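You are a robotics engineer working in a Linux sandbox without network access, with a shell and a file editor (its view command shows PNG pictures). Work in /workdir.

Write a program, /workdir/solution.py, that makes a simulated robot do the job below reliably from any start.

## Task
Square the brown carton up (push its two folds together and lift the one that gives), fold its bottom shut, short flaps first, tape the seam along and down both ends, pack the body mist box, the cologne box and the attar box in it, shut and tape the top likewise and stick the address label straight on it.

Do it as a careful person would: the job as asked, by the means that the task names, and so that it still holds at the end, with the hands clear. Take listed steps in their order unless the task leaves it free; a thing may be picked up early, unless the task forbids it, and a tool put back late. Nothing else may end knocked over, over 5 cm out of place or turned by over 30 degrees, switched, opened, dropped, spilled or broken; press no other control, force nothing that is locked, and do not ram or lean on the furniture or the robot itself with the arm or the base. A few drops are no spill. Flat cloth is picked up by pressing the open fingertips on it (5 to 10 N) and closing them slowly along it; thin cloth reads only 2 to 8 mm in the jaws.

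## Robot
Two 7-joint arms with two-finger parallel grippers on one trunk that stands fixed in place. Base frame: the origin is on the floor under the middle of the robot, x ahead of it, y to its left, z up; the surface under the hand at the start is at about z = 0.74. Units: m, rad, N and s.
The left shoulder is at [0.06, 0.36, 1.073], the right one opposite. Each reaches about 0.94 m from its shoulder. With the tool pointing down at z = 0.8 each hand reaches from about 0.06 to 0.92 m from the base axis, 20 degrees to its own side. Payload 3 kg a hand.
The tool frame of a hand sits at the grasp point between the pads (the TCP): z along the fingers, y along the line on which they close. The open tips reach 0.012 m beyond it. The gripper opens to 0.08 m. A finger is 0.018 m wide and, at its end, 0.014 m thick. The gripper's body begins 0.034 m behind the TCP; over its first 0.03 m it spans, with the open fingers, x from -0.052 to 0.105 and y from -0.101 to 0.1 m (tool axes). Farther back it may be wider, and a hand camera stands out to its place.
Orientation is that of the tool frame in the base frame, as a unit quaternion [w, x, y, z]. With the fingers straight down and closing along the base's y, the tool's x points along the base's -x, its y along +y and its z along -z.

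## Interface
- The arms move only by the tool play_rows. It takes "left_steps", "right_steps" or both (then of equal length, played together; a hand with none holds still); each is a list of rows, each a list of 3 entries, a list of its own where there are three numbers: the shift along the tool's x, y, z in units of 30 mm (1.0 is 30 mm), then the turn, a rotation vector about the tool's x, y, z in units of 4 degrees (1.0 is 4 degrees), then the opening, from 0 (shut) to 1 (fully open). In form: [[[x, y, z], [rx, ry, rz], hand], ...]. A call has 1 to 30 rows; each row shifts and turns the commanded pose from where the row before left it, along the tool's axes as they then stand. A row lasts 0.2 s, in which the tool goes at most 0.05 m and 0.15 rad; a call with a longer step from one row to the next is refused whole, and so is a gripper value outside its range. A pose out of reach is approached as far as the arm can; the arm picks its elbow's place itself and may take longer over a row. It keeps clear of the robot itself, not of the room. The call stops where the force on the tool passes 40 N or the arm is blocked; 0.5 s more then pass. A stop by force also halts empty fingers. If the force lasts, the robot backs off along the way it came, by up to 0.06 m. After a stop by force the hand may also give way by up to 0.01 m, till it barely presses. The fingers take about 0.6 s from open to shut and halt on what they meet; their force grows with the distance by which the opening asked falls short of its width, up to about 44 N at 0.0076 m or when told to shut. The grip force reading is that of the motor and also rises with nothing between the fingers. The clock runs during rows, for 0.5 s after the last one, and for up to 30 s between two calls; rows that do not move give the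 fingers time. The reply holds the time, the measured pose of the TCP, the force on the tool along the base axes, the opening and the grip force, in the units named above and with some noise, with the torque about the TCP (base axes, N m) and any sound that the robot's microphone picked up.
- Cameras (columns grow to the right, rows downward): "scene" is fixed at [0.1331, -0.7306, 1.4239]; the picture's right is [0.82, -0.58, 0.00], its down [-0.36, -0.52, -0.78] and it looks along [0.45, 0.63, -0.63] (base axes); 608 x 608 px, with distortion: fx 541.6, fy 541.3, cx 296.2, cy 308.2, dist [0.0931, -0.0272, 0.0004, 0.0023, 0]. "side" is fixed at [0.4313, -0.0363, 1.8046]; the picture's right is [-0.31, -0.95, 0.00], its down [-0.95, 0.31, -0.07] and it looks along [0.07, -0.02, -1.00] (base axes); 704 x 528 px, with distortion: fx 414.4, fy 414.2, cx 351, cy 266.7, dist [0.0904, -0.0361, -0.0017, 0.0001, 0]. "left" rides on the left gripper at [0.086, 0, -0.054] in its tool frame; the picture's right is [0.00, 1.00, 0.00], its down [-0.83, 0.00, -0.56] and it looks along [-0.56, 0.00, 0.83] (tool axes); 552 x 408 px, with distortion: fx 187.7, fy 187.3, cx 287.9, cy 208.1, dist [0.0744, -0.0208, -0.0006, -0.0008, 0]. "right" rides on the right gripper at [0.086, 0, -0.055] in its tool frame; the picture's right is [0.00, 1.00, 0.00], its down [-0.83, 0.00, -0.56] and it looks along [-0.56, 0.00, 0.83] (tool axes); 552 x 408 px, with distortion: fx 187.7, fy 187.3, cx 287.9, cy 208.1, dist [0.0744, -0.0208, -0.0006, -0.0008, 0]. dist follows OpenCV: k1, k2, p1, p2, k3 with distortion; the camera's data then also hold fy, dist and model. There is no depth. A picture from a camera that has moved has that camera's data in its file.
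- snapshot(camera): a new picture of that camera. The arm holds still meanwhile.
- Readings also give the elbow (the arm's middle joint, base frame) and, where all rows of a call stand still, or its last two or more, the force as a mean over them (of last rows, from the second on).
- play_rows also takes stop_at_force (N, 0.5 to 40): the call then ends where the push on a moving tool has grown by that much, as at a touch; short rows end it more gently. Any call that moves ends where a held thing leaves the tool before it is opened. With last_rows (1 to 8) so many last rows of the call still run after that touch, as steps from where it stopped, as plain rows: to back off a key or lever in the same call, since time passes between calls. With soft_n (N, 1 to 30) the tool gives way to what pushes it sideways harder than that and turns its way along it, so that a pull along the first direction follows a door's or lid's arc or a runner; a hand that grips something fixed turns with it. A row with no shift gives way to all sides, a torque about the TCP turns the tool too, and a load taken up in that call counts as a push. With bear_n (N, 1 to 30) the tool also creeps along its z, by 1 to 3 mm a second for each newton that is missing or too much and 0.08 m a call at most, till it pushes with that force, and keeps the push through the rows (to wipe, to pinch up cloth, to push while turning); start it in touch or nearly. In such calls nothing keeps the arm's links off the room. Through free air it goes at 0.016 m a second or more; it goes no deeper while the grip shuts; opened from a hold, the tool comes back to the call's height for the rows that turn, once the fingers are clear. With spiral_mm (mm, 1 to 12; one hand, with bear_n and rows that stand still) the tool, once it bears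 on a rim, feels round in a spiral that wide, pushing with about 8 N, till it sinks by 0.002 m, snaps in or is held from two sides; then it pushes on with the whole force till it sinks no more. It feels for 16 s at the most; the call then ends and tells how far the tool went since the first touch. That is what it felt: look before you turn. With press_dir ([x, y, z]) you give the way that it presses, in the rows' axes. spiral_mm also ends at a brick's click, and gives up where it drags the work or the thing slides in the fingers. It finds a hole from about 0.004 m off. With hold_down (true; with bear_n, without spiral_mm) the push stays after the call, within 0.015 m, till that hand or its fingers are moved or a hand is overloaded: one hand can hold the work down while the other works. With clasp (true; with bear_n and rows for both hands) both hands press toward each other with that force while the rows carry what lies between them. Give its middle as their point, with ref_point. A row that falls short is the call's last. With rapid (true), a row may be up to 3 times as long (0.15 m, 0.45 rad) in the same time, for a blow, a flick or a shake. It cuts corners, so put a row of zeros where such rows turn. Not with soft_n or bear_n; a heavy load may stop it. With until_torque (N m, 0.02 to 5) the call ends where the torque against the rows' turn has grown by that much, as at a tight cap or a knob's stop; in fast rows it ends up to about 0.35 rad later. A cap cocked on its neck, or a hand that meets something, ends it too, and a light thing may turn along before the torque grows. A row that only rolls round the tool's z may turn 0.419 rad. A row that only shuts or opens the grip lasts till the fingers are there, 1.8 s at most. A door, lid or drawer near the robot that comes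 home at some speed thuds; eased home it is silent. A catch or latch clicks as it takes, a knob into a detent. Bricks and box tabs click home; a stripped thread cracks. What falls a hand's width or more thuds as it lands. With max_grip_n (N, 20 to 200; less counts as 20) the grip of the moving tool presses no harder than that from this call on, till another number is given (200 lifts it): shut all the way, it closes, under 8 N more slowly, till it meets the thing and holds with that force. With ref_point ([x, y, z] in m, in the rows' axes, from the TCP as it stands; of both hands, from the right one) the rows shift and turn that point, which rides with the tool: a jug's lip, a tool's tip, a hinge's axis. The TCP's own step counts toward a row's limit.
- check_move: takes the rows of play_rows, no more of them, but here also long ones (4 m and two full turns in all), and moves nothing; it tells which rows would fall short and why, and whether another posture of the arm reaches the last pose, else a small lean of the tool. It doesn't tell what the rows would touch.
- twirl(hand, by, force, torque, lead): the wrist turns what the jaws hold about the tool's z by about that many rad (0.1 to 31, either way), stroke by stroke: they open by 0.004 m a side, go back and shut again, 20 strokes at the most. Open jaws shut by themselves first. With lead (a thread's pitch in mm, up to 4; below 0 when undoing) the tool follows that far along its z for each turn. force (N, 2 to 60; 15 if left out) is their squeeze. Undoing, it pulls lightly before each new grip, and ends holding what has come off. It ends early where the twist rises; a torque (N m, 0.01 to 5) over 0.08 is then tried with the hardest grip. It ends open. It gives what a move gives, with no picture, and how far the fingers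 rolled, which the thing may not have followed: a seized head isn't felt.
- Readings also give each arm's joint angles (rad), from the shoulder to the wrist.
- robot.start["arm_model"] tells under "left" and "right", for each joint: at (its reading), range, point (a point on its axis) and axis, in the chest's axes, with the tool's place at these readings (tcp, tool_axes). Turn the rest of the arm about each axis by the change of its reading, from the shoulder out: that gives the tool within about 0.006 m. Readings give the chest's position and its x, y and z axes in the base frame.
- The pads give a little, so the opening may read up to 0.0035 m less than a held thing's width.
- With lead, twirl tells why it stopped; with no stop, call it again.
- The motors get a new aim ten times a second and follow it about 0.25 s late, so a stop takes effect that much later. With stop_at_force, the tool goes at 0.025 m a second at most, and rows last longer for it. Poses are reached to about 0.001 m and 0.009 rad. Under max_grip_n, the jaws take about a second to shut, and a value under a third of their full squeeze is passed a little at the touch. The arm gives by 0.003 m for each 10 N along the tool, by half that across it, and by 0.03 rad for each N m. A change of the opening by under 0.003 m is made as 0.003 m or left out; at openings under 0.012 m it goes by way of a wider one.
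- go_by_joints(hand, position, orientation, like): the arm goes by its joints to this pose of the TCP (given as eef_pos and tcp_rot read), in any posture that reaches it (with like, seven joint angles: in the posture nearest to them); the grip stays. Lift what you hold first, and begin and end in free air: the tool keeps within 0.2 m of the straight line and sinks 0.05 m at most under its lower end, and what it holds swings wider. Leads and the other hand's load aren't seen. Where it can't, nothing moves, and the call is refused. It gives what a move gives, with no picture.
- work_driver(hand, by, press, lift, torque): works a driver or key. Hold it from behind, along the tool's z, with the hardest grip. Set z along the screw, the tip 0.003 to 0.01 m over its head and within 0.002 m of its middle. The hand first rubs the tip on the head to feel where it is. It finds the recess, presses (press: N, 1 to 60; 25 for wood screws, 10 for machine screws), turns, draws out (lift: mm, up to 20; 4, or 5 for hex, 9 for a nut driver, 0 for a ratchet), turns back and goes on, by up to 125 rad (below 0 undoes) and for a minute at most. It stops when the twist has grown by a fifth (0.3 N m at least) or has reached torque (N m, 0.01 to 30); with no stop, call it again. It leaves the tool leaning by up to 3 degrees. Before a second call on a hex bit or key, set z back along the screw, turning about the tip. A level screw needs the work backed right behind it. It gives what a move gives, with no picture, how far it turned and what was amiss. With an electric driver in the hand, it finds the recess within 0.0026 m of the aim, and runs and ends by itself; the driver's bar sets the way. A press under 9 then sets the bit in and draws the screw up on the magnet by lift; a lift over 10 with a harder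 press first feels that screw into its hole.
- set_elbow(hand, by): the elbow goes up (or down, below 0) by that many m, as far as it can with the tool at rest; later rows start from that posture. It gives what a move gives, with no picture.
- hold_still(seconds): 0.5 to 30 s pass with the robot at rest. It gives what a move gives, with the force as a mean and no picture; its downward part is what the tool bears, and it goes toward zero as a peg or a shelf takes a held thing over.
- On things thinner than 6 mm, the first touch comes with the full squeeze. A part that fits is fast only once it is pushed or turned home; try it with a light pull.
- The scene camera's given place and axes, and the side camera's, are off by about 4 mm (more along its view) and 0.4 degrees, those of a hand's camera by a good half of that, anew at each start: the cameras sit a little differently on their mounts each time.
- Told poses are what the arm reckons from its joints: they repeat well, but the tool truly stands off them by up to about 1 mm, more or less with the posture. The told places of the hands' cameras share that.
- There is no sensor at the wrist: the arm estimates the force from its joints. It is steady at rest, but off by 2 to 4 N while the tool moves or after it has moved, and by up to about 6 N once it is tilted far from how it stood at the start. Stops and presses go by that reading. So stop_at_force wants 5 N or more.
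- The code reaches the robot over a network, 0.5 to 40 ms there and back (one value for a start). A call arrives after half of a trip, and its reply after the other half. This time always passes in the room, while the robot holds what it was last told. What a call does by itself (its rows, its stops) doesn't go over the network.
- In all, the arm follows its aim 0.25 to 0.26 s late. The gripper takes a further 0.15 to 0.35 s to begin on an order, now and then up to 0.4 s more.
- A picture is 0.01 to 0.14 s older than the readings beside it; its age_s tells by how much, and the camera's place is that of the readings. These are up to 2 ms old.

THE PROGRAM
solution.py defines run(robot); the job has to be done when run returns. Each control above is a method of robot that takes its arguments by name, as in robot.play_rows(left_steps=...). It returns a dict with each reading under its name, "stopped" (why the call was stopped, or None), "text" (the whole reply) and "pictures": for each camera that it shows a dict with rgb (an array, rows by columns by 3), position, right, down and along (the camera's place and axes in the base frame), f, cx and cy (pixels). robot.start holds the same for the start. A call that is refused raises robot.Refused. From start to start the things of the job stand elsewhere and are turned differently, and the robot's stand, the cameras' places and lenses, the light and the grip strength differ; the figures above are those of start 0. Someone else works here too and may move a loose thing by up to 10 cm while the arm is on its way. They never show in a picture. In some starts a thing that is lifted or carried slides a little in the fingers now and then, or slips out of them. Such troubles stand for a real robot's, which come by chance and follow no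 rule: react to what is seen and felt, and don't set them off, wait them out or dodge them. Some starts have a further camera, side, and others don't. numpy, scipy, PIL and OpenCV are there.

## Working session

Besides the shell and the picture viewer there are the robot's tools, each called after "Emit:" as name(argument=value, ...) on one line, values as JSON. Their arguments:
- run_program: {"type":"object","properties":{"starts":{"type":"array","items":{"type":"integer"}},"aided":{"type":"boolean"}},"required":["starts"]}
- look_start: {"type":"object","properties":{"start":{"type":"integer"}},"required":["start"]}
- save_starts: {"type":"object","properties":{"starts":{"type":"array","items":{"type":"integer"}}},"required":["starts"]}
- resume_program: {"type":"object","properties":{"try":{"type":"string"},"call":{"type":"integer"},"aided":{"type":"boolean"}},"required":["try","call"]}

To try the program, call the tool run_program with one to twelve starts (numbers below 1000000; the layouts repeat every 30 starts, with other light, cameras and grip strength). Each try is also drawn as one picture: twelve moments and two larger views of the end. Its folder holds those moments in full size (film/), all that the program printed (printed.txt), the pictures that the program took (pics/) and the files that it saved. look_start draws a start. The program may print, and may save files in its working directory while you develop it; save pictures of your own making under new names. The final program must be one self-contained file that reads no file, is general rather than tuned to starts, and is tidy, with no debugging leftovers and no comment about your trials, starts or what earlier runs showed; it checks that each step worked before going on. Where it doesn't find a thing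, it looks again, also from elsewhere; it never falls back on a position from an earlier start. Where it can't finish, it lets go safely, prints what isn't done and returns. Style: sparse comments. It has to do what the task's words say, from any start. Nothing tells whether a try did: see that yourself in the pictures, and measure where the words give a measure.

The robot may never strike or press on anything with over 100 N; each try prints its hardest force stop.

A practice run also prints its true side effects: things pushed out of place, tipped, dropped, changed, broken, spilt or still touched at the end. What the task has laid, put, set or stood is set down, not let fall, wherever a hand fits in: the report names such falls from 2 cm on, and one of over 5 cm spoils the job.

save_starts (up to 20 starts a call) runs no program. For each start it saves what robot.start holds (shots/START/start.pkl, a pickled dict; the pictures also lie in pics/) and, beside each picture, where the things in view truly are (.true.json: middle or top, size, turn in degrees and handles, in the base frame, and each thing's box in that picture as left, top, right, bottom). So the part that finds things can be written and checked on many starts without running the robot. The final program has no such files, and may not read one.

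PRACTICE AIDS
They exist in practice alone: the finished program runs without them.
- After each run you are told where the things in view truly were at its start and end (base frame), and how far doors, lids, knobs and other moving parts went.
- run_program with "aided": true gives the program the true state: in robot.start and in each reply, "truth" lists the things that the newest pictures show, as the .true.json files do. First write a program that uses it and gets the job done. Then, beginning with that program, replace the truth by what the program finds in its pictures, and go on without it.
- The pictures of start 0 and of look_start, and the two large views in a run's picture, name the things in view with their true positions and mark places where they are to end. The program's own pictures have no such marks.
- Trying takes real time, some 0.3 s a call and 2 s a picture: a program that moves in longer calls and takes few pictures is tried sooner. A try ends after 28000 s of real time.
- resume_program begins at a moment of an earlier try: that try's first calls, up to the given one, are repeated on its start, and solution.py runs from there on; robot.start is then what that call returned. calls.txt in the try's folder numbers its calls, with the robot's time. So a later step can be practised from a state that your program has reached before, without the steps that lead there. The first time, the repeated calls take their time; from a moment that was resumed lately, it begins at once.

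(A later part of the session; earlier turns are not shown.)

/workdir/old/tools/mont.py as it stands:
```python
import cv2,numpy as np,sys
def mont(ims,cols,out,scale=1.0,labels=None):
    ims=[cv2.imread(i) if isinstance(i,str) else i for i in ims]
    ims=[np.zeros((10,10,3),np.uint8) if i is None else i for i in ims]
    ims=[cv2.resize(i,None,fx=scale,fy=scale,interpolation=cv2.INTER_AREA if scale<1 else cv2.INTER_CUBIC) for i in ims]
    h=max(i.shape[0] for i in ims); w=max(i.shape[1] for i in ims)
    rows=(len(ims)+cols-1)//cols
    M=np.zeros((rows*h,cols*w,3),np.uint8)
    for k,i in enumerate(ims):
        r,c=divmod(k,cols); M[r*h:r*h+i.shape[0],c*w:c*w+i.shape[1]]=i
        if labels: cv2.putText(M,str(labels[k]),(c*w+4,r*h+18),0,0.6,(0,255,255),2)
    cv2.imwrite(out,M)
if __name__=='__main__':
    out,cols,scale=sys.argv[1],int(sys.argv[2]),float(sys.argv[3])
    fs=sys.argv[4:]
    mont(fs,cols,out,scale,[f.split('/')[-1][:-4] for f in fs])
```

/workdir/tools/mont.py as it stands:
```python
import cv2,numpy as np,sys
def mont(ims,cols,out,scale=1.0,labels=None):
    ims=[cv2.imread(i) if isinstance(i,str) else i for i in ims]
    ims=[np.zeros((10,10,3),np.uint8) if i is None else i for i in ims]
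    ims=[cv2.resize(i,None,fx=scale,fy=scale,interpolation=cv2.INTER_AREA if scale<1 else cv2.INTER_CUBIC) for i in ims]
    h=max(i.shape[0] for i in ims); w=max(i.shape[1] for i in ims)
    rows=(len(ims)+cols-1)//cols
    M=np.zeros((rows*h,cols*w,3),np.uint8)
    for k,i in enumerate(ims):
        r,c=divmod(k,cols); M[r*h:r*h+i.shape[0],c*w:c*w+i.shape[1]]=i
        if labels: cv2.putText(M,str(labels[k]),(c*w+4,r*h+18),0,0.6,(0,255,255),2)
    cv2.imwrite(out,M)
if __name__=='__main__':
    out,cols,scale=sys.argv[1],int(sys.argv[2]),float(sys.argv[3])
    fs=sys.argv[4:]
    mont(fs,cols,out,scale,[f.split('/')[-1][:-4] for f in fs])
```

```bash
cd /workdir; cat src/dev.py; cat t.sh; cat runs/073_start106/printed.txt | head -30
```

```text
# ---- DEV
import time as _time, pickle as _pickle, sys as _sys, traceback as _tb, zlib as _z, base64 as _b64
np.set_printoptions(precision=4, suppress=True, linewidth=200)
_LOG = open("log.txt", "w"); _REC = open("rec.pkl", "wb"); _T0 = _time.time()
_RESUME = _HOOK = None; _UPTO = 99; _STRICT = False; _FAILS = 4; _PEEK = ()
def log(*a):
    print(*a, file=_LOG); _LOG.flush()
def _where(n=2):
    f = _sys._getframe(); out = []
    while f:
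        if isinstance(f.f_locals.get('self'), (Job, Roller, Scene)) and f.f_code.co_name not in ('attempt', 'shoot') and f.f_code.co_name[0] not in '_<': out.append(f.f_code.co_name)
        f = f.f_back
    return '.'.join(out[:n])
class Spy:
    def __init__(s, robot):
        s._r = robot; s.start = robot.start; s.Refused = robot.Refused; s.n = s.fails = 0; s.truth = {}; s.fresh = set(); s.seen = {}; s.k = 0; s.last = robot.start; s.take(robot.start); s.brief(); s.tag = ''
    def take(s, r):
        if r.get("truth"):
            s.fresh = set()
            for t in r["truth"]:
                n = t["name"].replace("brown carton ", ""); s.truth[n] = t; s.fresh.add(n)
    def __getattr__(s, name):
        f = getattr(s._r, name)
        def g(**kw):
            s.n += 1
            try: r = f(**kw)
            except s.Refused as e:
                log(f"!#{s.n} {name} REFUSED {e}"); raise
            s.take(r)
            if "clock" in r:
                s.last = r; w = _where()
                _pickle.dump((name, kw, {**{k: v for k, v in r.items() if k != "pictures"}, 'call': s.n, 'where': w}), _REC); _REC.flush()
                extra = [l[:140] for l in r["text"].split("\n") if not l.startswith(("left_", "right_", "chest", "clock", "left joints", "right joints", "stops so far"))]
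                hs = [h for h in (L, R) if h + "_steps" in kw or kw.get("hand") == h] or [L, R]
                bad = any(not e.startswith('heard') or 'thud' in e for e in extra)
                log(f"{'!' * bad}#{s.n} {w}{'/J' * (name == 'go_by_joints')} t={r['clock']}", *[f"{h[0].upper()}{r[h+'_eef_pos']} F{np.round(r[h+'_wrist_force']).astype(int).tolist()} w{r[h+'_grip_width']}".replace(", ", ",") for h in hs], *extra, s.brief())
            return r
        return g
    def brief(s):
        out = []
        for n in sorted(s.fresh, key=lambda n: n.split()[1:2] + [n]):
            t = s.truth[n]
            if "now" in t: k, x, v = "".join(w[0] for w in n.split()[:2]), vec(t['now'] / 2.5), f"{t['now']:.0f}"
            else:
                c = t.get('centre', t.get('top')); k = n.replace("brown ", "").replace("red tape ", "").replace("address ", "")[:6]
                x = vec(*np.array(c) / 0.0015, t.get('yaw', 0) / 1.5, t.get('tilt', 0) / 1.5); v = f"{np.round(np.array(c) * 1000).astype(int).tolist()}y{t.get('yaw'):.0f}t{t.get('tilt')}".replace(" ", "")
            if k in ("bw", "lw", "inside"):
                if k == "inside" or "right wall" in s.fresh: continue
                a = t['now'] if k == 'lw' else 180 - t['now']; k, x, v = "rw", vec(a / 2.5), f"{a:.0f}"
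            if n in ("label feeder", "carton leaflet"): k = n[-6:]
            if k not in s.seen: s.seen[k] = x
            if np.abs(s.seen[k] - x).max() > 1: out.append(f"{k}={v}"); s.seen[k] = x
        return "| " + " ".join(out) if out else ""
    def snapshot(s, camera, tag=None):
        r = s.__getattr__("snapshot")(camera=camera); p = dict(r["pictures"][camera]); s.k += 1; tag = tag or _where()
        name = f"d{s.k:03d}_{tag}_{camera}"
        cv2.imwrite(name + ".png", p.pop("rgb")[:, :, ::-1]); p["truth"] = dict(s.truth); p["fresh"] = set(s.fresh); p["call"] = s.n
        if camera in HANDS: p['tool'] = s.job.arms.measured(camera); p['opening'] = s.job.arms.width(camera); sc = s.job.scene; p['belief'] = (sc.carton, sc.skew, sc.flaps.copy(), dict(sc.places))
        _pickle.dump(p, open(name + ".pkl", "wb")); log("pic", s.k, tag, camera, s.brief())
        return r
def _true(T, n):
    k = {'flat carton': 'brown carton', 'tape gun': 'red tape gun', 'label': 'address label', 'leaflet': 'carton leaflet'}.get(n, n)
    if k not in T: return None
    F = flat_pose(*T[k]['centre'], T[k]['yaw'] + 90 * ('box' in n))
    return F @ shift(0.07) if n == 'flat carton' else F
def _fmt(K): return f'({K[0,3]:.3f},{K[1,3]:.3f},{yaw_of(K):.0f})'
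def _err(K, T): return '' if T is None else f' err {(K[0,3]-T[0,3])*1000:.0f},{(K[1,3]-T[1,3])*1000:.0f},{wrap(yaw_of(K)-yaw_of(T),180):.1f}'
_see, _see_carton, _fit, _spot = Scene.see, Scene.see_carton, fit, spot; _Q = []
def fit(*a):
    r = _fit(*a); _Q.append(f'{r[1]:.2f}'); return r
def spot(*a):
    r = _spot(*a); _Q.append(f's{r[1]:.2f}'); return r
def _see2(self, name, *a, **k):
    _Q.clear(); r = _see(self, name, *a, **k)
    log('@see', name, *_Q, _fmt(self.places[name]) + _err(self.places[name], _true(self.arms.robot.truth, name)) if r else 'NOT SEEN'); return r
def _see_carton2(self, *a, **k):
    _Q.clear(); r = _see_carton(self, *a, **k); t = self.arms.robot.truth.get('brown carton')
    log('@carton', self.arms.robot.k, *_Q, _fmt(self.carton) + _err(self.carton, t and flat_pose(*t['centre'], t['yaw']) @ shift(-0.07 * sin(self.arms.robot.truth['right wall']['now'] - 90), math.copysign(0.0717, t['centre'][2] - 0.83))) + f' skew {self.skew:.0f} {self.flaps.round().astype(int).tolist()}' if r else 'NOT SEEN'); return r
Scene.see, Scene.see_carton = _see2, _see_carton2
def _watch(n):
    f = getattr(Scene, n)
    def g(self, *a):
        _Q.clear(); r = f(self, *a); log('@' + n, self.arms.robot.k, *[x for x in a if isinstance(x, str)], *_Q[-2:], _fmt(r) if np.ndim(r) else r); return r
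    setattr(Scene, n, g)
for _n in 'still_there', 'between_hands', 'is_taped', 'is_packed', 'see_label': _watch(_n)
_let_go = Job.let_go
def _let_go2(self):
    e = _sys.exc_info()[1]
    log('!FAILED', str(e)[:70], *[f.name for f in _tb.extract_tb(e.__traceback__) if f.name not in ('attempt', 'need', 'play', 'check', 'move')]); self.arms.robot.snapshot('scene', 'fail')
    self.arms.robot.fails += 1
    if _STRICT or self.arms.robot.fails > _FAILS: raise KeyError(e)
    _let_go(self)
Job.let_go = _let_go2
def run(robot):
    spy = Spy(robot); first = 0
    if _RESUME:
        st = _pickle.loads(_z.decompress(_b64.b64decode(_RESUME))); spy.start = st['start']; first = st['k']; spy.n = st['n']; spy.truth = st['truth']; spy.seen = st['seen']
    job = spy.job = Job(spy)
    if _RESUME:
        job.__dict__.update(st['job']); job.scene.__dict__.update(st['scene']); job.arms.__dict__.update(st['arms'])
    if _HOOK: job.arms.last = robot.start; job.arms.aim = {h: job.arms.measured(h) for h in HANDS}; job.arms.opening = {h: job.arms.width(h) for h in HANDS}; exec(_HOOK)
    strip = lambda r: {k: v for k, v in r.items() if k not in ('pictures', 'truth')}
    for k, (name, step) in list(enumerate(job.steps()))[first:_UPTO]:
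        job.arms.last = strip(job.arms.last); but = lambda o, *n: {a: b for a, b in o.__dict__.items() if a not in n}
        open(f'state{k:02d}.z', 'wb').write(_z.compress(_pickle.dumps(dict(k=k, n=spy.n, start=strip(spy.start), truth=spy.truth, seen=spy.seen, job=but(job, 'arms', 'scene'), scene=but(job.scene, 'arms'), arms=but(job.arms, 'robot', 'chains')))))
        log(f'== {k} {name} call {spy.n} real {_time.time() - _T0:.0f}', *([s[0] + _fmt(v) for s, v in job.stands.items()] if k == 1 else []))
        try: job.attempt(step)
        except (Failed, KeyError, robot.Refused) as e:
            print('Stopped at', k, name, str(e)[:100]); log('!STOP', k, repr(e)[:100]); return
        except Exception:
            log('!CRASH', _tb.format_exc()); raise
        if k in _PEEK: spy.snapshot('scene', f'after{k}')
    job.arms.rest(*HANDS); log('== done real', round(_time.time() - _T0))
#!/bin/bash
# troubles of a run
cd /workdir; W=400 ./l.sh '^!|== done' $1 | grep -vE "^!#[0-9]+ (put\.|pack ).*force on the tool changed|^!#[0-9]+ [a-z_./J]+ [LR][^a-z]*(w[0-9]* *)?([LR][^a-z]*(w[0-9]* *)?)?hardest" | sed -E "s/hand out of reach, approached as far as the arm can/OOR/; s/; the comma.*(one|far a?|as far) +\|/ |/; s/stopped in row [0-9]+ \((left|right) hand\): //; s/the held thing left the tool(; the comman?)?/SLIP/" | cut -c1-${W:-150}
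```

```bash
cd /workdir; grep -nE '^!|^==' runs/073_start106/log.txt | cut -c1-260; echo; awk '/^#52[0-9] /,/^#552 /' runs/073_start106/log.txt | cut -c1-230
```

```text
1:== 0 finding the things call 0 real 0
16:== 1 squaring the carton up call 7 real 50 b(0.481,-0.050,-152) e(0.482,-0.050,-144) p(0.557,0.059,-149) t(0.560,0.051,176) t(0.535,0.059,-84)
62:!#48 put.park t=87.4 L[0.4604,0.3136,0.7741] F[0,-2,-1] w0.0513 stopped in row 5 (left hand): the force on the tool changed by as much as was asked; the commanded pose now lies on the row's line, as far a | cologn=[460,314,758]y-45t0
120:== 2 folding the short bottom flaps call 101 real 270
136:== 3 shutting and taping the bottom call 114 real 297
208:!FAILED the tape did not stick shut tape roll_tape roll
215:!#186 put.put_down t=342.6 R[0.5465,-0.6397,0.7888] F[-1,0,-2] w0.0219 stopped in row 2 (right hand): the force on the tool changed by as much as was asked; the commanded pose now lies on the row's line, as far  
299:!#266 put.tape t=485.4 R[0.548,-0.6391,0.7687] F[-1,-1,-1] w0.0219 stopped in row 5 (right hand): the force on the tool changed by as much as was asked; the commanded pose now lies on the row's line, as far  | gun=[585,-616,769]y10t0
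317:== 4 turning the carton over call 282 real 721
339:== 5 opening the top call 302 real 772
372:== 6 packing the body mist box call 331 real 850
395:== 7 packing the cologne box call 350 real 883
421:== 8 packing the attar box call 372 real 924
447:== 9 folding the short top flaps call 394 real 959
472:== 10 shutting and taping the top call 415 real 1008
534:!#471 tape.shut t=870.6 R[0.5856,-0.5356,1.0795] F[-1,0,1] w0.0 heard: thud stopped in row 4 (right hand): the held thing left the tool; the commanded pose is now the measured one | bt=87
535:!FAILED stopped in row 4 (right hand): the held thing left the tool; the comma shut tape reach travel
611:!#541 tape.shut t=1012.0 R[0.7926,0.0347,1.0091] F[0,1,2] w0.0311 heard: rip, thud stopped in row 4 (left hand): the force on the tool passed its limit at 40 N (the readings are from after the stop); the commanded pose is n 
612:!FAILED stopped in row 4 (left hand): the force on the tool passed its limit a shut tape reach
734:== 11 sticking the label on call 655 real 1681
800:== done real 1781

#520 hold.hold_seam t=979.0 L[0.5278,0.0548,0.8598] F[-1,0,8] w0.0443 | bt=89
#521 hold.hold_seam t=980.2 L[0.5277,0.0548,0.8586] F[-1,0,9] w0.0443 | ft=90
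#522 hold.hold_seam t=981.3 L[0.5277,0.0548,0.8584] F[-1,0,11] w0.0443 | lt=90 rt=90
#523 hold.hold_seam t=982.5 L[0.5277,0.0548,0.8583] F[-3,1,16] w0.0443 
#524 hold.hold_seam t=983.6 L[0.5277,0.0548,0.8582] F[-4,1,18] w0.0443 
#525 look_from.measure_carton t=985.8 R[0.6151,-0.1745,1.1147] F[-3,0,0] w0.0797 
pic 89 look_from.measure_carton right 
#527 look_from.measure_carton t=986.9 R[0.6382,-0.1134,1.1058] F[-1,1,1] w0.0797 
pic 90 look_from.measure_carton right 
@carton 90 s0.53 0.81 0.80 (0.558,0.053,175) err -1,1,-0.8 skew 2 [84, 90, 92, 89]
#529 look_from.hover t=991.3 R[0.5472,-0.6378,1.0495] F[1,-1,1] w0.0797 
#530 look_from.hover t=994.0 R[0.5464,-0.6381,0.9081] F[-1,-2,0] w0.0797 
pic 91 look_from.hover right 
@see tape gun s0.92 0.90 (0.583,-0.614,11) err -1,2,0.8
#532 take.tape t=995.1 R[0.5457,-0.6392,0.9087] F[-1,-2,0] w0.0797 
#533 take.tape t=996.7 R[0.5456,-0.6384,0.8181] F[-2,0,0] w0.0797 
pic 92 still_there.g right 
@still_there 92 tape gun right 0.92 True
#535 grasp.take t=998.0 R[0.5459,-0.6384,0.8032] F[-2,0,0] w0.0597 
#536 grasp.take t=1000.1 R[0.5465,-0.6387,0.7678] F[-1,-1,1] w0.0597 
#537 grasp.take t=1002.4 R[0.5452,-0.6387,0.768] F[-2,-2,1] w0.0219 | gun=[583,-614,769]y10t0
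#538 take.tape t=1003.6 R[0.5465,-0.6384,0.7884] F[0,-2,-4] w0.0219 | gun=[584,-614,789]y10t0
#539 tape.shut t=1006.1 R[0.5456,-0.6383,1.0791] F[0,-1,-5] w0.0219 | gun=[584,-614,1081]y10t0
#540 tape.shut t=1010.7 R[0.791,0.034,1.0792] F[-1,0,-3] w0.0219 | gun=[794,31,1034]y174t90
!#541 tape.shut t=1012.0 R[0.7926,0.0347,1.0091] F[0,1,2] w0.0311 heard: rip, thud stopped in row 4 (left hand): the force on the tool passed its limit at 40 N (the readings are from after the stop); the commanded pose is n 
!FAILED stopped in row 4 (left hand): the force on the tool passed its limit a shut tape reach
pic 93 fail scene 
#543 put_down.let_go t=1013.6 L[0.5278,0.0547,0.8608] F[-4,2,6] w0.0443 R[0.7924,0.0337,1.0066] F[1,0,3] w0.0221 
#544 put_down.let_go t=1015.0 R[0.7915,0.0344,1.1458] F[-2,0,-3] w0.0221 heard: snap 
#545 carry.put t=1019.5 R[0.5465,-0.6403,0.8369] F[-2,1,0] w0.0219 
#546 carry.put t=1020.9 R[0.548,-0.6394,0.7895] F[-1,-1,1] w0.0219 
#547 put.put_down t=1021.6 R[0.548,-0.6394,0.7894] F[0,0,0] w0.0219 
#548 put.put_down t=1023.2 R[0.5477,-0.6386,0.768] F[-1,-2,4] w0.0219 
#549 put.put_down t=1025.3 R[0.5471,-0.6386,0.767] F[-1,-2,1] w0.0421 
#550 put.put_down t=1026.6 R[0.5478,-0.6393,0.889] F[-1,-1,0] w0.0421 
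#551 back_off.let_go t=1029.0 L[0.5211,0.0624,0.8966] F[0,0,1] w0.0443 R[0.5499,-0.639,0.9286] F[-1,-1,1] w0.0421 | bt=53 ft=58 lt=87 rt=87
#552 back_off.let_go t=1030.3 R[0.5509,-0.6399,1.0487] F[-1,0,1] w0.0421 
```

```bash
cd /workdir; awk '/^#59[0-9] /,/^#60[0-9] /' runs/073_start106/log.txt | cut -c1-200 | head -5; grep -nE 'tape.shut|hop\.' runs/073_start106/log.txt | cut -c1-200; ls runs/073_start106 | grep -E 'fail|is_taped|after' | grep png; sed -n 195,209p runs/073_start106/log.txt | cut -c1-200
```

```text
#590 look_from.hover t=1099.4 R[0.5486,-0.6397,1.0491] F[-1,1,-1] w0.0799 
#591 look_from.hover t=1101.3 R[0.6447,-0.6216,1.0499] F[-1,0,0] w0.0799 
#592 look_from.hover t=1104.0 R[0.645,-0.6192,0.9082] F[-2,0,1] w0.0799 
pic 101 look_from.hover right 
@see tape gun s0.90 0.91 (0.681,-0.597,10) err -113,-628,16.2
197:#169 tape.shut t=315.2 R[0.5473,-0.64,1.1479] F[-2,-1,-4] w0.0219 | gun=[585,-617,1128]y9t1
198:#170 tape.shut t=319.1 R[0.6901,0.0518,1.1479] F[-1,-1,-3] w0.0219 | gun=[686,69,1103]y-154t90
199:#171 tape.shut t=320.9 R[0.69,0.0514,1.0242] F[-1,0,-4] w0.0219 | gun=[685,68,980]y-154t90
200:#172 hop.roll_tape t=322.4 R[0.6792,0.0456,1.0244] F[0,0,-4] w0.0219 | gun=[674,62,980]y-154t90
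258:#225 tape.shut t=404.0 R[0.5474,-0.6403,1.1477] F[-2,0,-4] w0.0219 | gun=[585,-617,1148]y10t0
259:#226 tape.shut t=408.7 R[0.6911,0.0391,1.1479] F[0,1,-4] w0.0219 | gun=[695,38,1103]y-157t90
260:#227 tape.shut t=411.2 R[0.69,0.0401,1.0245] F[-1,0,-4] w0.0219 | gun=[694,39,980]y-157t90
261:#228 hop.roll_tape t=412.8 R[0.6786,0.0342,1.0251] F[-1,0,-3] w0.0219 | gun=[682,33,981]y-157t90
266:#233 hop.roll_tape t=422.5 R[0.6434,0.0192,1.0979] F[0,1,-2] w0.0219 | gun=[648,19,1054]y-156t90
284:#251 hop.roll_tape t=460.4 R[0.2512,-0.1526,1.0396] F[-1,0,-3] w0.0219 | gun=[291,-137,1028]y24t90
294:#261 tape.shut t=474.4 L[0.4538,0.0017,1.0225] F[0,1,-1] w0.0799 R[0.2582,-0.1506,1.1273] F[-1,0,-3] w0.0221 | gun=[295,-136,1106]y24t90
295:#262 tape.shut t=476.7 R[0.463,-0.0599,1.2066] F[-2,0,-3] w0.0221 | gun=[489,-50,1171]y24t90
533:#470 tape.shut t=868.8 R[0.5477,-0.6394,1.0791] F[0,0,-4] w0.0219 | gun=[585,-616,1080]y10t0
534:!#471 tape.shut t=870.6 R[0.5856,-0.5356,1.0795] F[-1,0,1] w0.0 heard: thud stopped in row 4 (right hand): the held thing left the tool; the commanded pose is now the measured one | bt=87
609:#539 tape.shut t=1006.1 R[0.5456,-0.6383,1.0791] F[0,-1,-5] w0.0219 | gun=[584,-614,1081]y10t0
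610:#540 tape.shut t=1010.7 R[0.791,0.034,1.0792] F[-1,0,-3] w0.0219 | gun=[794,31,1034]y174t90
611:!#541 tape.shut t=1012.0 R[0.7926,0.0347,1.0091] F[0,1,2] w0.0311 heard: rip, thud stopped in row 4 (left hand): the force on the tool passed its limit at 40 N (the readings are from after the sto
678:#601 tape.shut t=1116.5 R[0.6436,-0.6215,1.0795] F[-1,-1,-4] w0.0219 | gun=[680,-598,1080]y10t0
679:#602 tape.shut t=1121.0 R[0.791,0.0328,1.0804] F[-2,-1,-3] w0.0219 | gun=[795,30,1036]y174t90
680:#603 tape.shut t=1122.8 R[0.7909,0.0328,0.9567] F[-2,0,-2] w0.0219 | gun=[794,29,912]y175t90
681:#604 hop.roll_tape t=1124.3 R[0.7775,0.0339,0.9568] F[0,0,-3] w0.0219 | gun=[781,31,912]y175t90
686:#609 hop.roll_tape t=1133.8 R[0.7374,0.0377,1.0305] F[-3,0,-4] w0.0219 | gun=[742,35,987]y174t90
703:#626 hop.roll_tape t=1170.2 R[0.3136,0.0738,0.9715] F[-3,0,-3] w0.0219 | gun=[356,68,960]y-5t90
713:#636 tape.shut t=1184.2 L[0.5634,0.1126,0.954] F[0,1,0] w0.0799 R[0.3198,0.0729,1.0589] F[-3,1,-4] w0.0219 | gun=[359,68,1038]y-5t90
714:#637 tape.shut t=1186.4 R[0.5439,0.054,1.1395] F[-3,1,-4] w0.0219 | gun=[572,50,1104]y-6t90
d031_fail_scene.png
d038_look_from.is_taped_left.png
d039_look_from.is_taped_right.png
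d040_after3_scene.png
d074_fail_scene.png
d093_fail_scene.png
d096_look_from.is_taped_left.png
d097_look_from.is_taped_right.png
d103_look_from.is_taped_left.png
d104_look_from.is_taped_right.png
d111_after11_scene.png
#167 grasp.take t=311.5 R[0.5466,-0.6395,0.7688] F[-1,1,0] w0.0219 
#168 take.tape t=312.6 R[0.5467,-0.6397,0.7888] F[-1,1,1] w0.0219 
#169 tape.shut t=315.2 R[0.5473,-0.64,1.1479] F[-2,-1,-4] w0.0219 | gun=[585,-617,1128]y9t1
#170 tape.shut t=319.1 R[0.6901,0.0518,1.1479] F[-1,-1,-3] w0.0219 | gun=[686,69,1103]y-154t90
#171 tape.shut t=320.9 R[0.69,0.0514,1.0242] F[-1,0,-4] w0.0219 | gun=[685,68,980]y-154t90
#172 hop.roll_tape t=322.4 R[0.6792,0.0456,1.0244] F[0,0,-4] w0.0219 | gun=[674,62,980]y-154t90
#173 press.touch t=324.0 R[0.6679,0.0405,1.0252] F[3,3,-4] w0.0219 | gun=[663,58,981]y-154t90
#174 press.roll t=325.1 R[0.6691,0.0409,1.025] F[3,2,-5] w0.0219 
#175 press.roll t=326.2 R[0.6693,0.0407,1.0249] F[3,3,-5] w0.0219 
#176 press.roll t=327.4 R[0.6693,0.0407,1.0249] F[3,3,-5] w0.0219 
#177 press.roll t=328.9 R[0.6687,0.0409,1.0431] F[4,3,-5] w0.0219 | gun=[664,58,998]y-154t90
#178 press.roll t=330.7 R[0.6684,0.0402,1.062] F[5,3,-6] w0.0219 | gun=[664,58,1017]y-154t90
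#179 leave.tape t=332.0 R[0.7002,0.0563,1.0613] F[-1,1,-4] w0.0219 | gun=[695,73,1017]y-154t90
!FAILED the tape did not stick shut tape roll_tape roll
pic 31 fail scene 
```

View /workdir/runs/073_start106/d093_fail_scene.png

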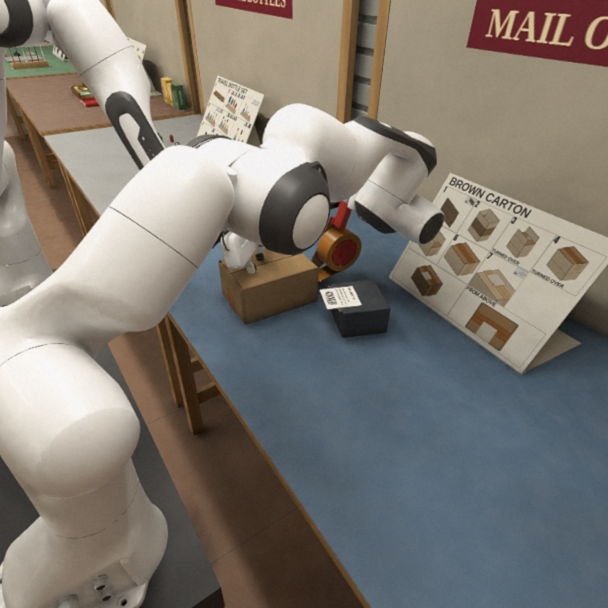

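```bash
cd /workdir; grep -E 'gun=' runs/073_start106/log.txt | tail -4 | cut -c1-260; sed -n 618,677p runs/073_start106/log.txt | grep -E '^@|^pic' | cut -c1-160; cat src/h_scene.py
```

```text
#637 tape.shut t=1186.4 R[0.5439,0.054,1.1395] F[-3,1,-4] w0.0219 | gun=[572,50,1104]y-6t90
#638 carry.put t=1190.4 R[0.6455,-0.6212,0.8393] F[-2,1,-3] w0.0219 | gun=[682,-598,840]y10t0
#639 carry.put t=1191.9 R[0.6452,-0.6204,0.7872] F[-2,0,-4] w0.0219 | gun=[682,-597,787]y10t0
#641 put.tape t=1194.1 R[0.6451,-0.6204,0.7686] F[-3,0,0] w0.0219 | gun=[681,-597,769]y10t0
pic 94 look_from.measure_carton left 
pic 95 look_from.measure_carton right 
@carton 95 s0.53 0.70 0.69 (0.560,0.050,175) err 1,-1,-0.8 skew 1 [91, 91, 93, 81]
pic 96 look_from.is_taped left 
pic 97 look_from.is_taped right 
@is_taped 97 False
pic 98 look_from.measure_carton right 
pic 99 look_from.measure_carton right 
@carton 99 s0.53 0.77 0.77 (0.558,0.053,175) err -0,1,-0.9 skew 1 [84, 91, 92, 89]
pic 100 look_from.hover right 
@see tape gun s0.91 0.97 (0.681,-0.596,11) err -113,-627,16.5
pic 101 look_from.hover right 
@see tape gun s0.90 0.91 (0.681,-0.597,10) err -113,-628,16.2
pic 102 still_there.g right 
@still_there 102 tape gun right 0.94 True


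# ---------------------------------------------------------------- the scene

class Scene:
    """Where the things are, as the hand cameras last saw them."""

    def __init__(self, arms):
        self.arms = arms
        self.places, self.mounts = {}, {}
        self.near, self.left, self.top = XS[0], YS[-1], None
        self.carton, self.skew, self.flaps = None, 0.0, np.zeros(4)

    def shoot(self, *hands):
        pictures = []
        for hand in hands:
            data = self.arms.robot.snapshot(camera=hand)["pictures"][hand]
            picture = Picture(data, self.arms.measured(hand), self.arms.width(hand))
            if len(self.mounts.setdefault(hand, [])) < 3 and self.arms.width(hand) > 0.0795:
                self.mounts[hand] += mount_errors(picture)
            pictures.append(picture.correct(np.median(self.mounts[hand] or [0 * X], 0)))
        return pictures

    def look_from(self, level=HIGH, **views):
        views = {hand: self.arms.chains[hand].within_reach([t])[0] for hand, t in views.items()}
        close = all(np.less(gap(t, self.arms.aim[hand]), (0.03, 0.5)).all() for hand, t in views.items())
        self.arms.reach(**views, level=0 if close else level, grip=0.08)
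        return self.shoot(*views)

    def see_table(self, pictures):
        bare = ndimage.binary_opening(plan_view(pictures, "table", 0) > 0.4, iterations=2)
        parts, count = ndimage.label(bare)
        if not count:
            raise Failed("the table was not found")
        bare = parts == np.bincount(parts[bare]).argmax()
        self.near = np.percentile(XS[bare.argmax(0)[bare.any(0)]], 30)
        self.left = np.percentile(YS[::-1][bare[:, ::-1].argmax(1)[bare.any(1)]], 60)
        self.top = cv2.fillConvexPoly(np.uint8(bare), cv2.convexHull(cv2.findNonZero(np.uint8(bare))), 1) > 0

    def see(self, name, pictures, within=9.0):
        """Searches for a thing within that distance of where it was, and measures it. True if it is there."""
        allowed = (XS[:, None] > self.near) & (YS < self.left) & (self.top | (name in ("label", "leaflet")))
        if name in self.places:
            allowed &= near_to(self.places[name], within)
        if name in BOXES and GUN in self.places:
            allowed &= ~near_to(self.places[GUN] @ shift(-0.04), 0.2)
        if name in BOXES and self.carton is not None:
            faces = standing(self.carton[2, 3])(*self.carton[:2, 3], yaw_of(self.carton), self.skew, *self.flaps)
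            pictures = [picture.blank(rims(faces)) for picture in pictures]
        fallen = name == GUN and name in self.places and len(pictures) > 1
        place, quality = fallen_gun(pictures, allowed & (YS < 0.3)) if fallen else lying_thing(name, pictures, allowed)
        if quality < 0.35:
            return False
        self.places[name] = place
        if name == "label":
            self.places["feeder"] = place
        return True

    def still_there(self, name, hand):
        place = self.places[name]
        colour, faces = LOOKS[name][2], faces_of(name, place[2, 3])

        def slid(x, y, yaw):
            return apply(shift(x, y) @ turn(Z, yaw, place[:3, 3]) @ place, faces)

        (x, y, yaw), quality = fit([(p, colour, slid) for p in self.shoot(hand)], (0, 0, 0), (0.01, 0.01, 10))
        return quality > 0.3 and math.hypot(x, y) < 0.008 and abs(yaw) < 6

    def between_hands(self, flat):
        """Whether each hand, low over its fold, sees card where the flat carton's end should be."""
        ends = [apply(flat, grid(end * vec(0.1, 0.125, 0.15), np.linspace(-0.108, 0.108, 5), [0.01]))
                for end in (-1, 1)]
        sights = [picture.shows("card", points) for picture, points in zip(self.shoot(*HANDS), ends)]
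        return all(has.sum() > 0.85 * clear.sum() for has, clear in sights)

    def survey(self, names, hands=HANDS):
        """Looks over the table from one place after another until all these things are found."""
        pictures, missing = [], list(names)
        for k, (x, *sides) in enumerate(((0.42, 0.2, -0.36), (0.56, 0.36, -0.56), (0.62, 0.1, -0.25), (0.4, 0, -0.65))):
            ahead = max(0.1, self.near + 0.3 - x)
            pictures += self.look_from(**{h: viewing((x, y, 1.2), (x + ahead, 0.85 * y, TABLE), X)
                                          for h, y in zip(HANDS, sides) if h in hands})
            if not self.places:
                self.see_table(pictures)
            if k > (2 if GUN in missing and GUN in self.places else 0):
                missing = [name for name in missing if not self.see(name, pictures)]
                if not set(missing) - {"leaflet"}:
                    return
        raise Failed("not found: " + ", ".join(missing))

    def see_carton(self, pictures):
        rim = self.carton[2, 3]
        sightings = [(p, "card", standing(rim)) for p in pictures]
        yaw = yaw_of(self.carton)
        found = spot(pictures, plain_patches("card", OUTER, 0, rim - TABLE),
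                     yaw + np.arange(-40, 41, 8), near_to(self.carton, 0.15))
        guesses = [(*guess, self.skew, *self.flaps) for guess in ((*self.carton[:2, 3], yaw), found[0])]
        (x, y, yaw, skew, *flaps), quality = best_fit(sightings, guesses, (0.008, 0.008, 4, 4, 12, 12, 12, 12))
        if quality > 0.5:
            self.carton, self.skew, self.flaps = flat_pose(x, y, rim, yaw), skew, vec(*flaps)
        return quality > 0.5

    def measure_carton(self, hands=HANDS):
        """Looks at the standing carton from its sides."""
        pictures = []
        for ahead, aside, height in (0.08, 0.27, 0.4), (0.2, 0.2, 0.4), (0.1, 0.3, 0.5):
            middle = vec(*self.carton[:2, 3], TABLE + 0.06)
            x, aside = np.clip(middle[0] + ahead, 0.45, 0.68), aside + 0.05 * (len(hands) == 1)
            eyes = {h: vec(x, middle[1] + SIDE[h] * aside, TABLE + height) for h in hands}
            views = {h: viewing(eye, middle + Z * 0.08, middle - eye + Z * height) for h, eye in eyes.items()}
            pictures += self.look_from(**views)
            if len(pictures) > 1 and self.see_carton(pictures):
                return
        raise Failed("the carton does not stand as it should")

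    def is_taped(self):
        """Looks from both ends whether the tape's line is everywhere more orange than the card beside it."""
        pictures = []
        for hand, out in zip(HANDS, (-X, X)):
            frames = vec(*(self.carton @ turn(Z, yaw, out * 0.1) @ tips_at(out * 0.13 + Z * height, out, tilt)
                           for height, tilt, yaw in grid((0.035, 0.07), (10, -10), (0, 30, -30))))
            scores = self.rate(frames, [{hand: (pose(), hand_shape(0.08))}], blocks=self.blocks())
            self.arms.rest(*HANDS)
            pictures += self.look_from(**{hand: frames[np.minimum(scores, 0.7).argmax()]})
        line = [(along, 0, SHUT) for along in np.linspace(-0.09, 0.09, 10)]
        line += [(end * OUTER[0], 0, z) for end in (-1, 1) for z in (-0.008, -0.026)]
        points = apply(self.carton, vec(*line)[:, None] + np.outer((-0.04, -0.008, 0, 0.008, 0.04), Y))
        warmth = vec(*(p.warmth(points) for p in pictures))
        contrast = np.median(warmth[..., 1:4], -1) - warmth[..., ::4].mean(-1)
        # The tape may glare in one of the two views.
        return min(*contrast[:, :10].max(0), *contrast[0, 10:12], *contrast[1, 12:]) > 0.1

    def is_packed(self, name):
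        inside = grid(np.linspace(-0.09, 0.09, 19), np.linspace(-0.06, 0.06, 13), [TABLE - UPRIGHT + 0.04])
        for aside in 0, -0.06:
            pictures = self.look_from(left=self.carton @ viewing((aside, aside - 0.04, 0.27), (0, 0, 0), Y))
            if share(pictures, BOXES[name], apply(self.carton, inside)).mean() > 0.05:
                return True
        return False

    def see_label(self, frame):
        """Looks down on the carton. How the label lies in the given frame, or None if it is not there."""
        picture, = self.look_from(TABLE + 0.3, left=self.carton @ viewing((0, -0.08, 0.26), (0, 0.03, 0), Y))
        if share([picture], "white", apply(frame, grid(*np.outer(LABEL, np.linspace(-0.8, 0.8, 7))))).mean() < 0.4:
            return None
        sighting = picture, "white", lambda x, y, yaw: apply(frame @ flat_pose(x, y, 0, yaw), [rectangle(LABEL, 0)])
        (x, y, yaw), quality = fit([sighting], (0, 0, 0), (0.01, 0.01, 10))
        return flat_pose(x, y, 0, yaw) if quality > 0.45 else pose()

    def blocks(self, *without):
        return [(place @ middle, half) for name, place in self.places.items() if name not in without
                for middle, half in BULK.get(name, [])] + ARM_BASES

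    def on_table(self, points):
        inner = ndimage.binary_erosion(self.top & (XS[:, None] > self.near) & (YS < self.left), iterations=13)
        return ndimage.map_coordinates(inner, np.transpose((points - vec(XS[0], YS[0])) / CELL), order=0)

    def around(self, *names):
        return self.blocks(*names) + ([] if self.carton is None else carton_blocks(self.carton, self.flaps))

    def rate(self, frames, keys, body=None, blocks=None):
        """For each frame, how well the keys are reached clear of the things and the other arm. 1 is ample."""
        frames = np.reshape(frames, (-1, 4, 4))
        blocks = self.blocks("flat carton", *BOXES) if blocks is None else blocks
        shape = np.vstack([room_for(pose(), keys)] + ([] if body is None else [body]))
        scores = np.minimum(1, [clearance(moved(frame, shape), blocks) / 0.015 for frame in frames])
        for key in keys:
            hopeful, links = scores > -1, []
            if not hopeful.any():
                break
            for hand, (t, _) in key.items():
                joints, margins = self.arms.chains[hand].postures(frames[hopeful] @ t)
                scores[hopeful] = np.minimum(scores[hopeful], margins / 0.25)
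                links.append(self.arms.chains[hand].links(joints))
            if len(links) == 2:
                apart = np.linalg.norm(links[0][:, :, None] - links[1][:, None], axis=3)
                apart[:, :4, :4] = 1
                scores[hopeful] = np.minimum(scores[hopeful], (apart.min((1, 2)) - GIRTH) / 0.025)
        return np.maximum(scores, -1)

    def way(self, start, goal, body):
        """A way along the table, bowed toward the robot as far as it takes to pass the things."""
        blocks = self.blocks("flat carton", *BOXES)
        ways = [[shift(-bow * sin(180 * f)) @ blend(start, goal, f) for f in np.linspace(0, 1, 13)]
                for bow in (0, 0.025, 0.05, 0.08)]
        return max(ways, key=lambda way: min(0.012, clearance(moved(way[1:-1], body), blocks)))

    def best_stand(self, rim, yaws, merit):
        """Where the carton stands best: first coarsely, then finely.

        On a table that begins far off it keeps to the right, to leave the boxes room, and its shut bottom may jut out.
        """
        far = np.clip(self.near - 0.46, 0, 0.05)
        edge = self.near - far * (rim == UPRIGHT)
        options = coarse = grid((0.008, 0.025, 0.045, 0.07, 0.1, 0.13),
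                                np.arange(-0.29, min(0.26, self.left - 0.13), 0.03), yaws)
        for _ in range(2):
            frames = vec(*(flat_pose(edge + 0.1 * abs(cos(yaw)) + 0.07 * abs(sin(yaw)) + x, y, rim, yaw)
                           for x, y, yaw in options))
            best = np.argsort(60 * far * np.maximum(-0.08, options[:, 1]) - merit(frames))[:5]
            options = np.vstack(options[best, None] + grid((-0.01, 0, 0.01), (-0.011, 0, 0.011), (-3, 0, 3)))
            options = np.clip(options, coarse.min(0), coarse.max(0))
        return frames[best[0]]

    def parking(self, name, grip, room, later):
        """A spot of bare table outside the room, where the box can be put with that grip and later be taken from."""
        blocks = self.around(name)
        room = room[room[:, 2] - room[:, 3] < TABLE + 0.06]
        spots = grid(np.arange(0.25, 0.93, 0.03), np.arange(self.left - 0.071, 0, -0.03))
        frames = vec(*(flat_pose(x, y, TABLE, yaw) for x, y in spots[self.on_table(spots)]
                       for yaw in range(0, 360, 45)))
        frames = frames[self.arms.chains[L].postures(above(frames @ grip, 0.2))[1] > 0.1]
        scores = vec(*(min(clearance(room, [(t @ shift(z=BOX[2]), BOX)]), clearance(moved(t, BOX_SHAPE), blocks))
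                       for t in frames))
        best = np.argsort(-scores)[:max(100, np.sum(scores > 0.025))]
        frames, scores = frames[best], (scores[best] - 0.01) / 0.025
        again = np.max([self.rate(frames @ g, AT_BOX, blocks=self.blocks(name, "flat carton") + later)
                        for g in PACKING_GRIPS], 0)
        scores = np.min([scores, again, self.rate(frames @ grip, AT_BOX, blocks=blocks)], 0)
        far_left = frames[:, 1, 3] + 0.3 * frames[:, 0, 3]
        return frames[np.argmax(np.interp(scores, (-1, 0.5, 0.9), (-6, 0, 0.2)) + far_left)]


def faces_of(name, z):
    """A thing's outline. A box on its narrow side or on end is placed so high that its top is where it would be."""
    if name not in BOXES:
        return LOOKS[name][3]
    upward = np.abs(2 * (BOX - BOX[2]) + TABLE - z).argmin()
    return cuboid(vec(*np.delete(BOX, upward), 0), TABLE - z, 2 * BOX[2])


def lying_thing(name, pictures, allowed):
    """Where a thing lies and how well that fits."""
    patches, yaws, colour, _ = LOOKS[name]
    guess, score = spot(pictures, patches, yaws, allowed)
    if score < (0.25 if name in BOXES else 0.6):
        return None, 0

    def measure(z):
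        guesses = [guess + Z * by for by in ((0, -45, 45, 90) if name in BOXES else (0,))]
        sightings = [(p, colour, lying(faces_of(name, z), z)) for p in pictures]
        (x, y, yaw), quality = best_fit(sightings, guesses, (0.01, 0.01, 10))
        return flat_pose(x, y, z, yaw), quality

    found = measure(TABLE)
    if name in BOXES and found[1] < 0.7:
        tipped = max(map(measure, TABLE + 2 * (BOX[:2] - BOX[2])), key=lambda find: find[1])
        if tipped[1] > max(0.6, found[1] + 0.2):
            return tipped
    return found


def fallen_gun(pictures, allowed):
    """The gun's pose on any side, flat or propped up. Its handle is measured; the rest is where it hides the table."""
    finds = []
    body = np.vstack([disc(HUB - Z * z, 0.053) for z in (0, 0.046)]
                     + [disc(ROLLER + Z * z, 0.01) for z in (-0.022, 0.022)])

    def middle(x, y, yaw, z, pitch):
        return flat_pose(x, y, TABLE + z, yaw) @ turn(Y, pitch)

    def handle(half, *values):
        return apply(middle(*values), cuboid(vec(half, 0.011, 0), -0.012, 0.012))

    for height, pitch in (0.025, 0), (0.045, -22), (0.05, 0), (0.075, 20), (0.12, 28), (0.165, 50):
        patches = [("red", weight / 3, height - x * sin(pitch),
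                    (patch(-0.021, 0.021, -0.01, 0.01) + (x, y)) * (cos(pitch), 1))
                   for x in (-0.043, 0, 0.043) for y, weight in ((0, 1), (0.028, -0.5), (-0.028, -0.5))]
        guess, score = spot(pictures, patches, range(-180, 180, 6), ndimage.binary_dilation(allowed, iterations=20))
        (half, *values), quality = fit([(p, "red", handle) for p in pictures], (0.06, *guess, height, pitch),
                                       (0.01, 0.01, 0.01, 10, 0.01, 5))
        for yaw, roll in grid((0, 180), range(0, 360, 90)):
            place = middle(*values) @ turn(Z, yaw) @ turn(X, roll) @ pose(X * (0.0646 - half) - HANDLE)
            card, table = (share(pictures, colour, apply(place, body)).mean() for colour in ("card", "table"))
            likely = score > 0.45 and allowed[near_to(place @ pose(HUB), 0.02)].any()
            finds.append((place, likely * ((score + quality + card) / 2 - table)))
    return max(finds, key=lambda find: find[1])


def near_to(place, radius):
    return np.hypot(XS[:, None] - place[0, 3], YS - place[1, 3]) < radius


def detours(start, frames):
    return vec(*(d + 0.1 * a for d, a in (gap(start, frame) for frame in frames)))


def carton_blocks(carton, flaps):
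    spread = FLAP * np.sin(np.radians(np.maximum(0, np.negative(flaps)))).reshape(2, 2).max(1)
    tops = [(carton @ shift(z=FLAP / 2), OUTER + (*spread * part, FLAP / 2)) for part in (vec(1, 0.3), vec(0.3, 1))]
    return [(carton @ shift(z=-0.1), OUTER + Z * 0.1), *tops]
```

```bash
cd /workdir; python3 tools/mont.py /workdir/tmp/a.png 2 1 runs/073_start106/d096_*.png runs/073_start106/d097_*.png runs/073_start106/d103_*.png runs/073_start106/d104_*.png
```

```text
(no output)
```

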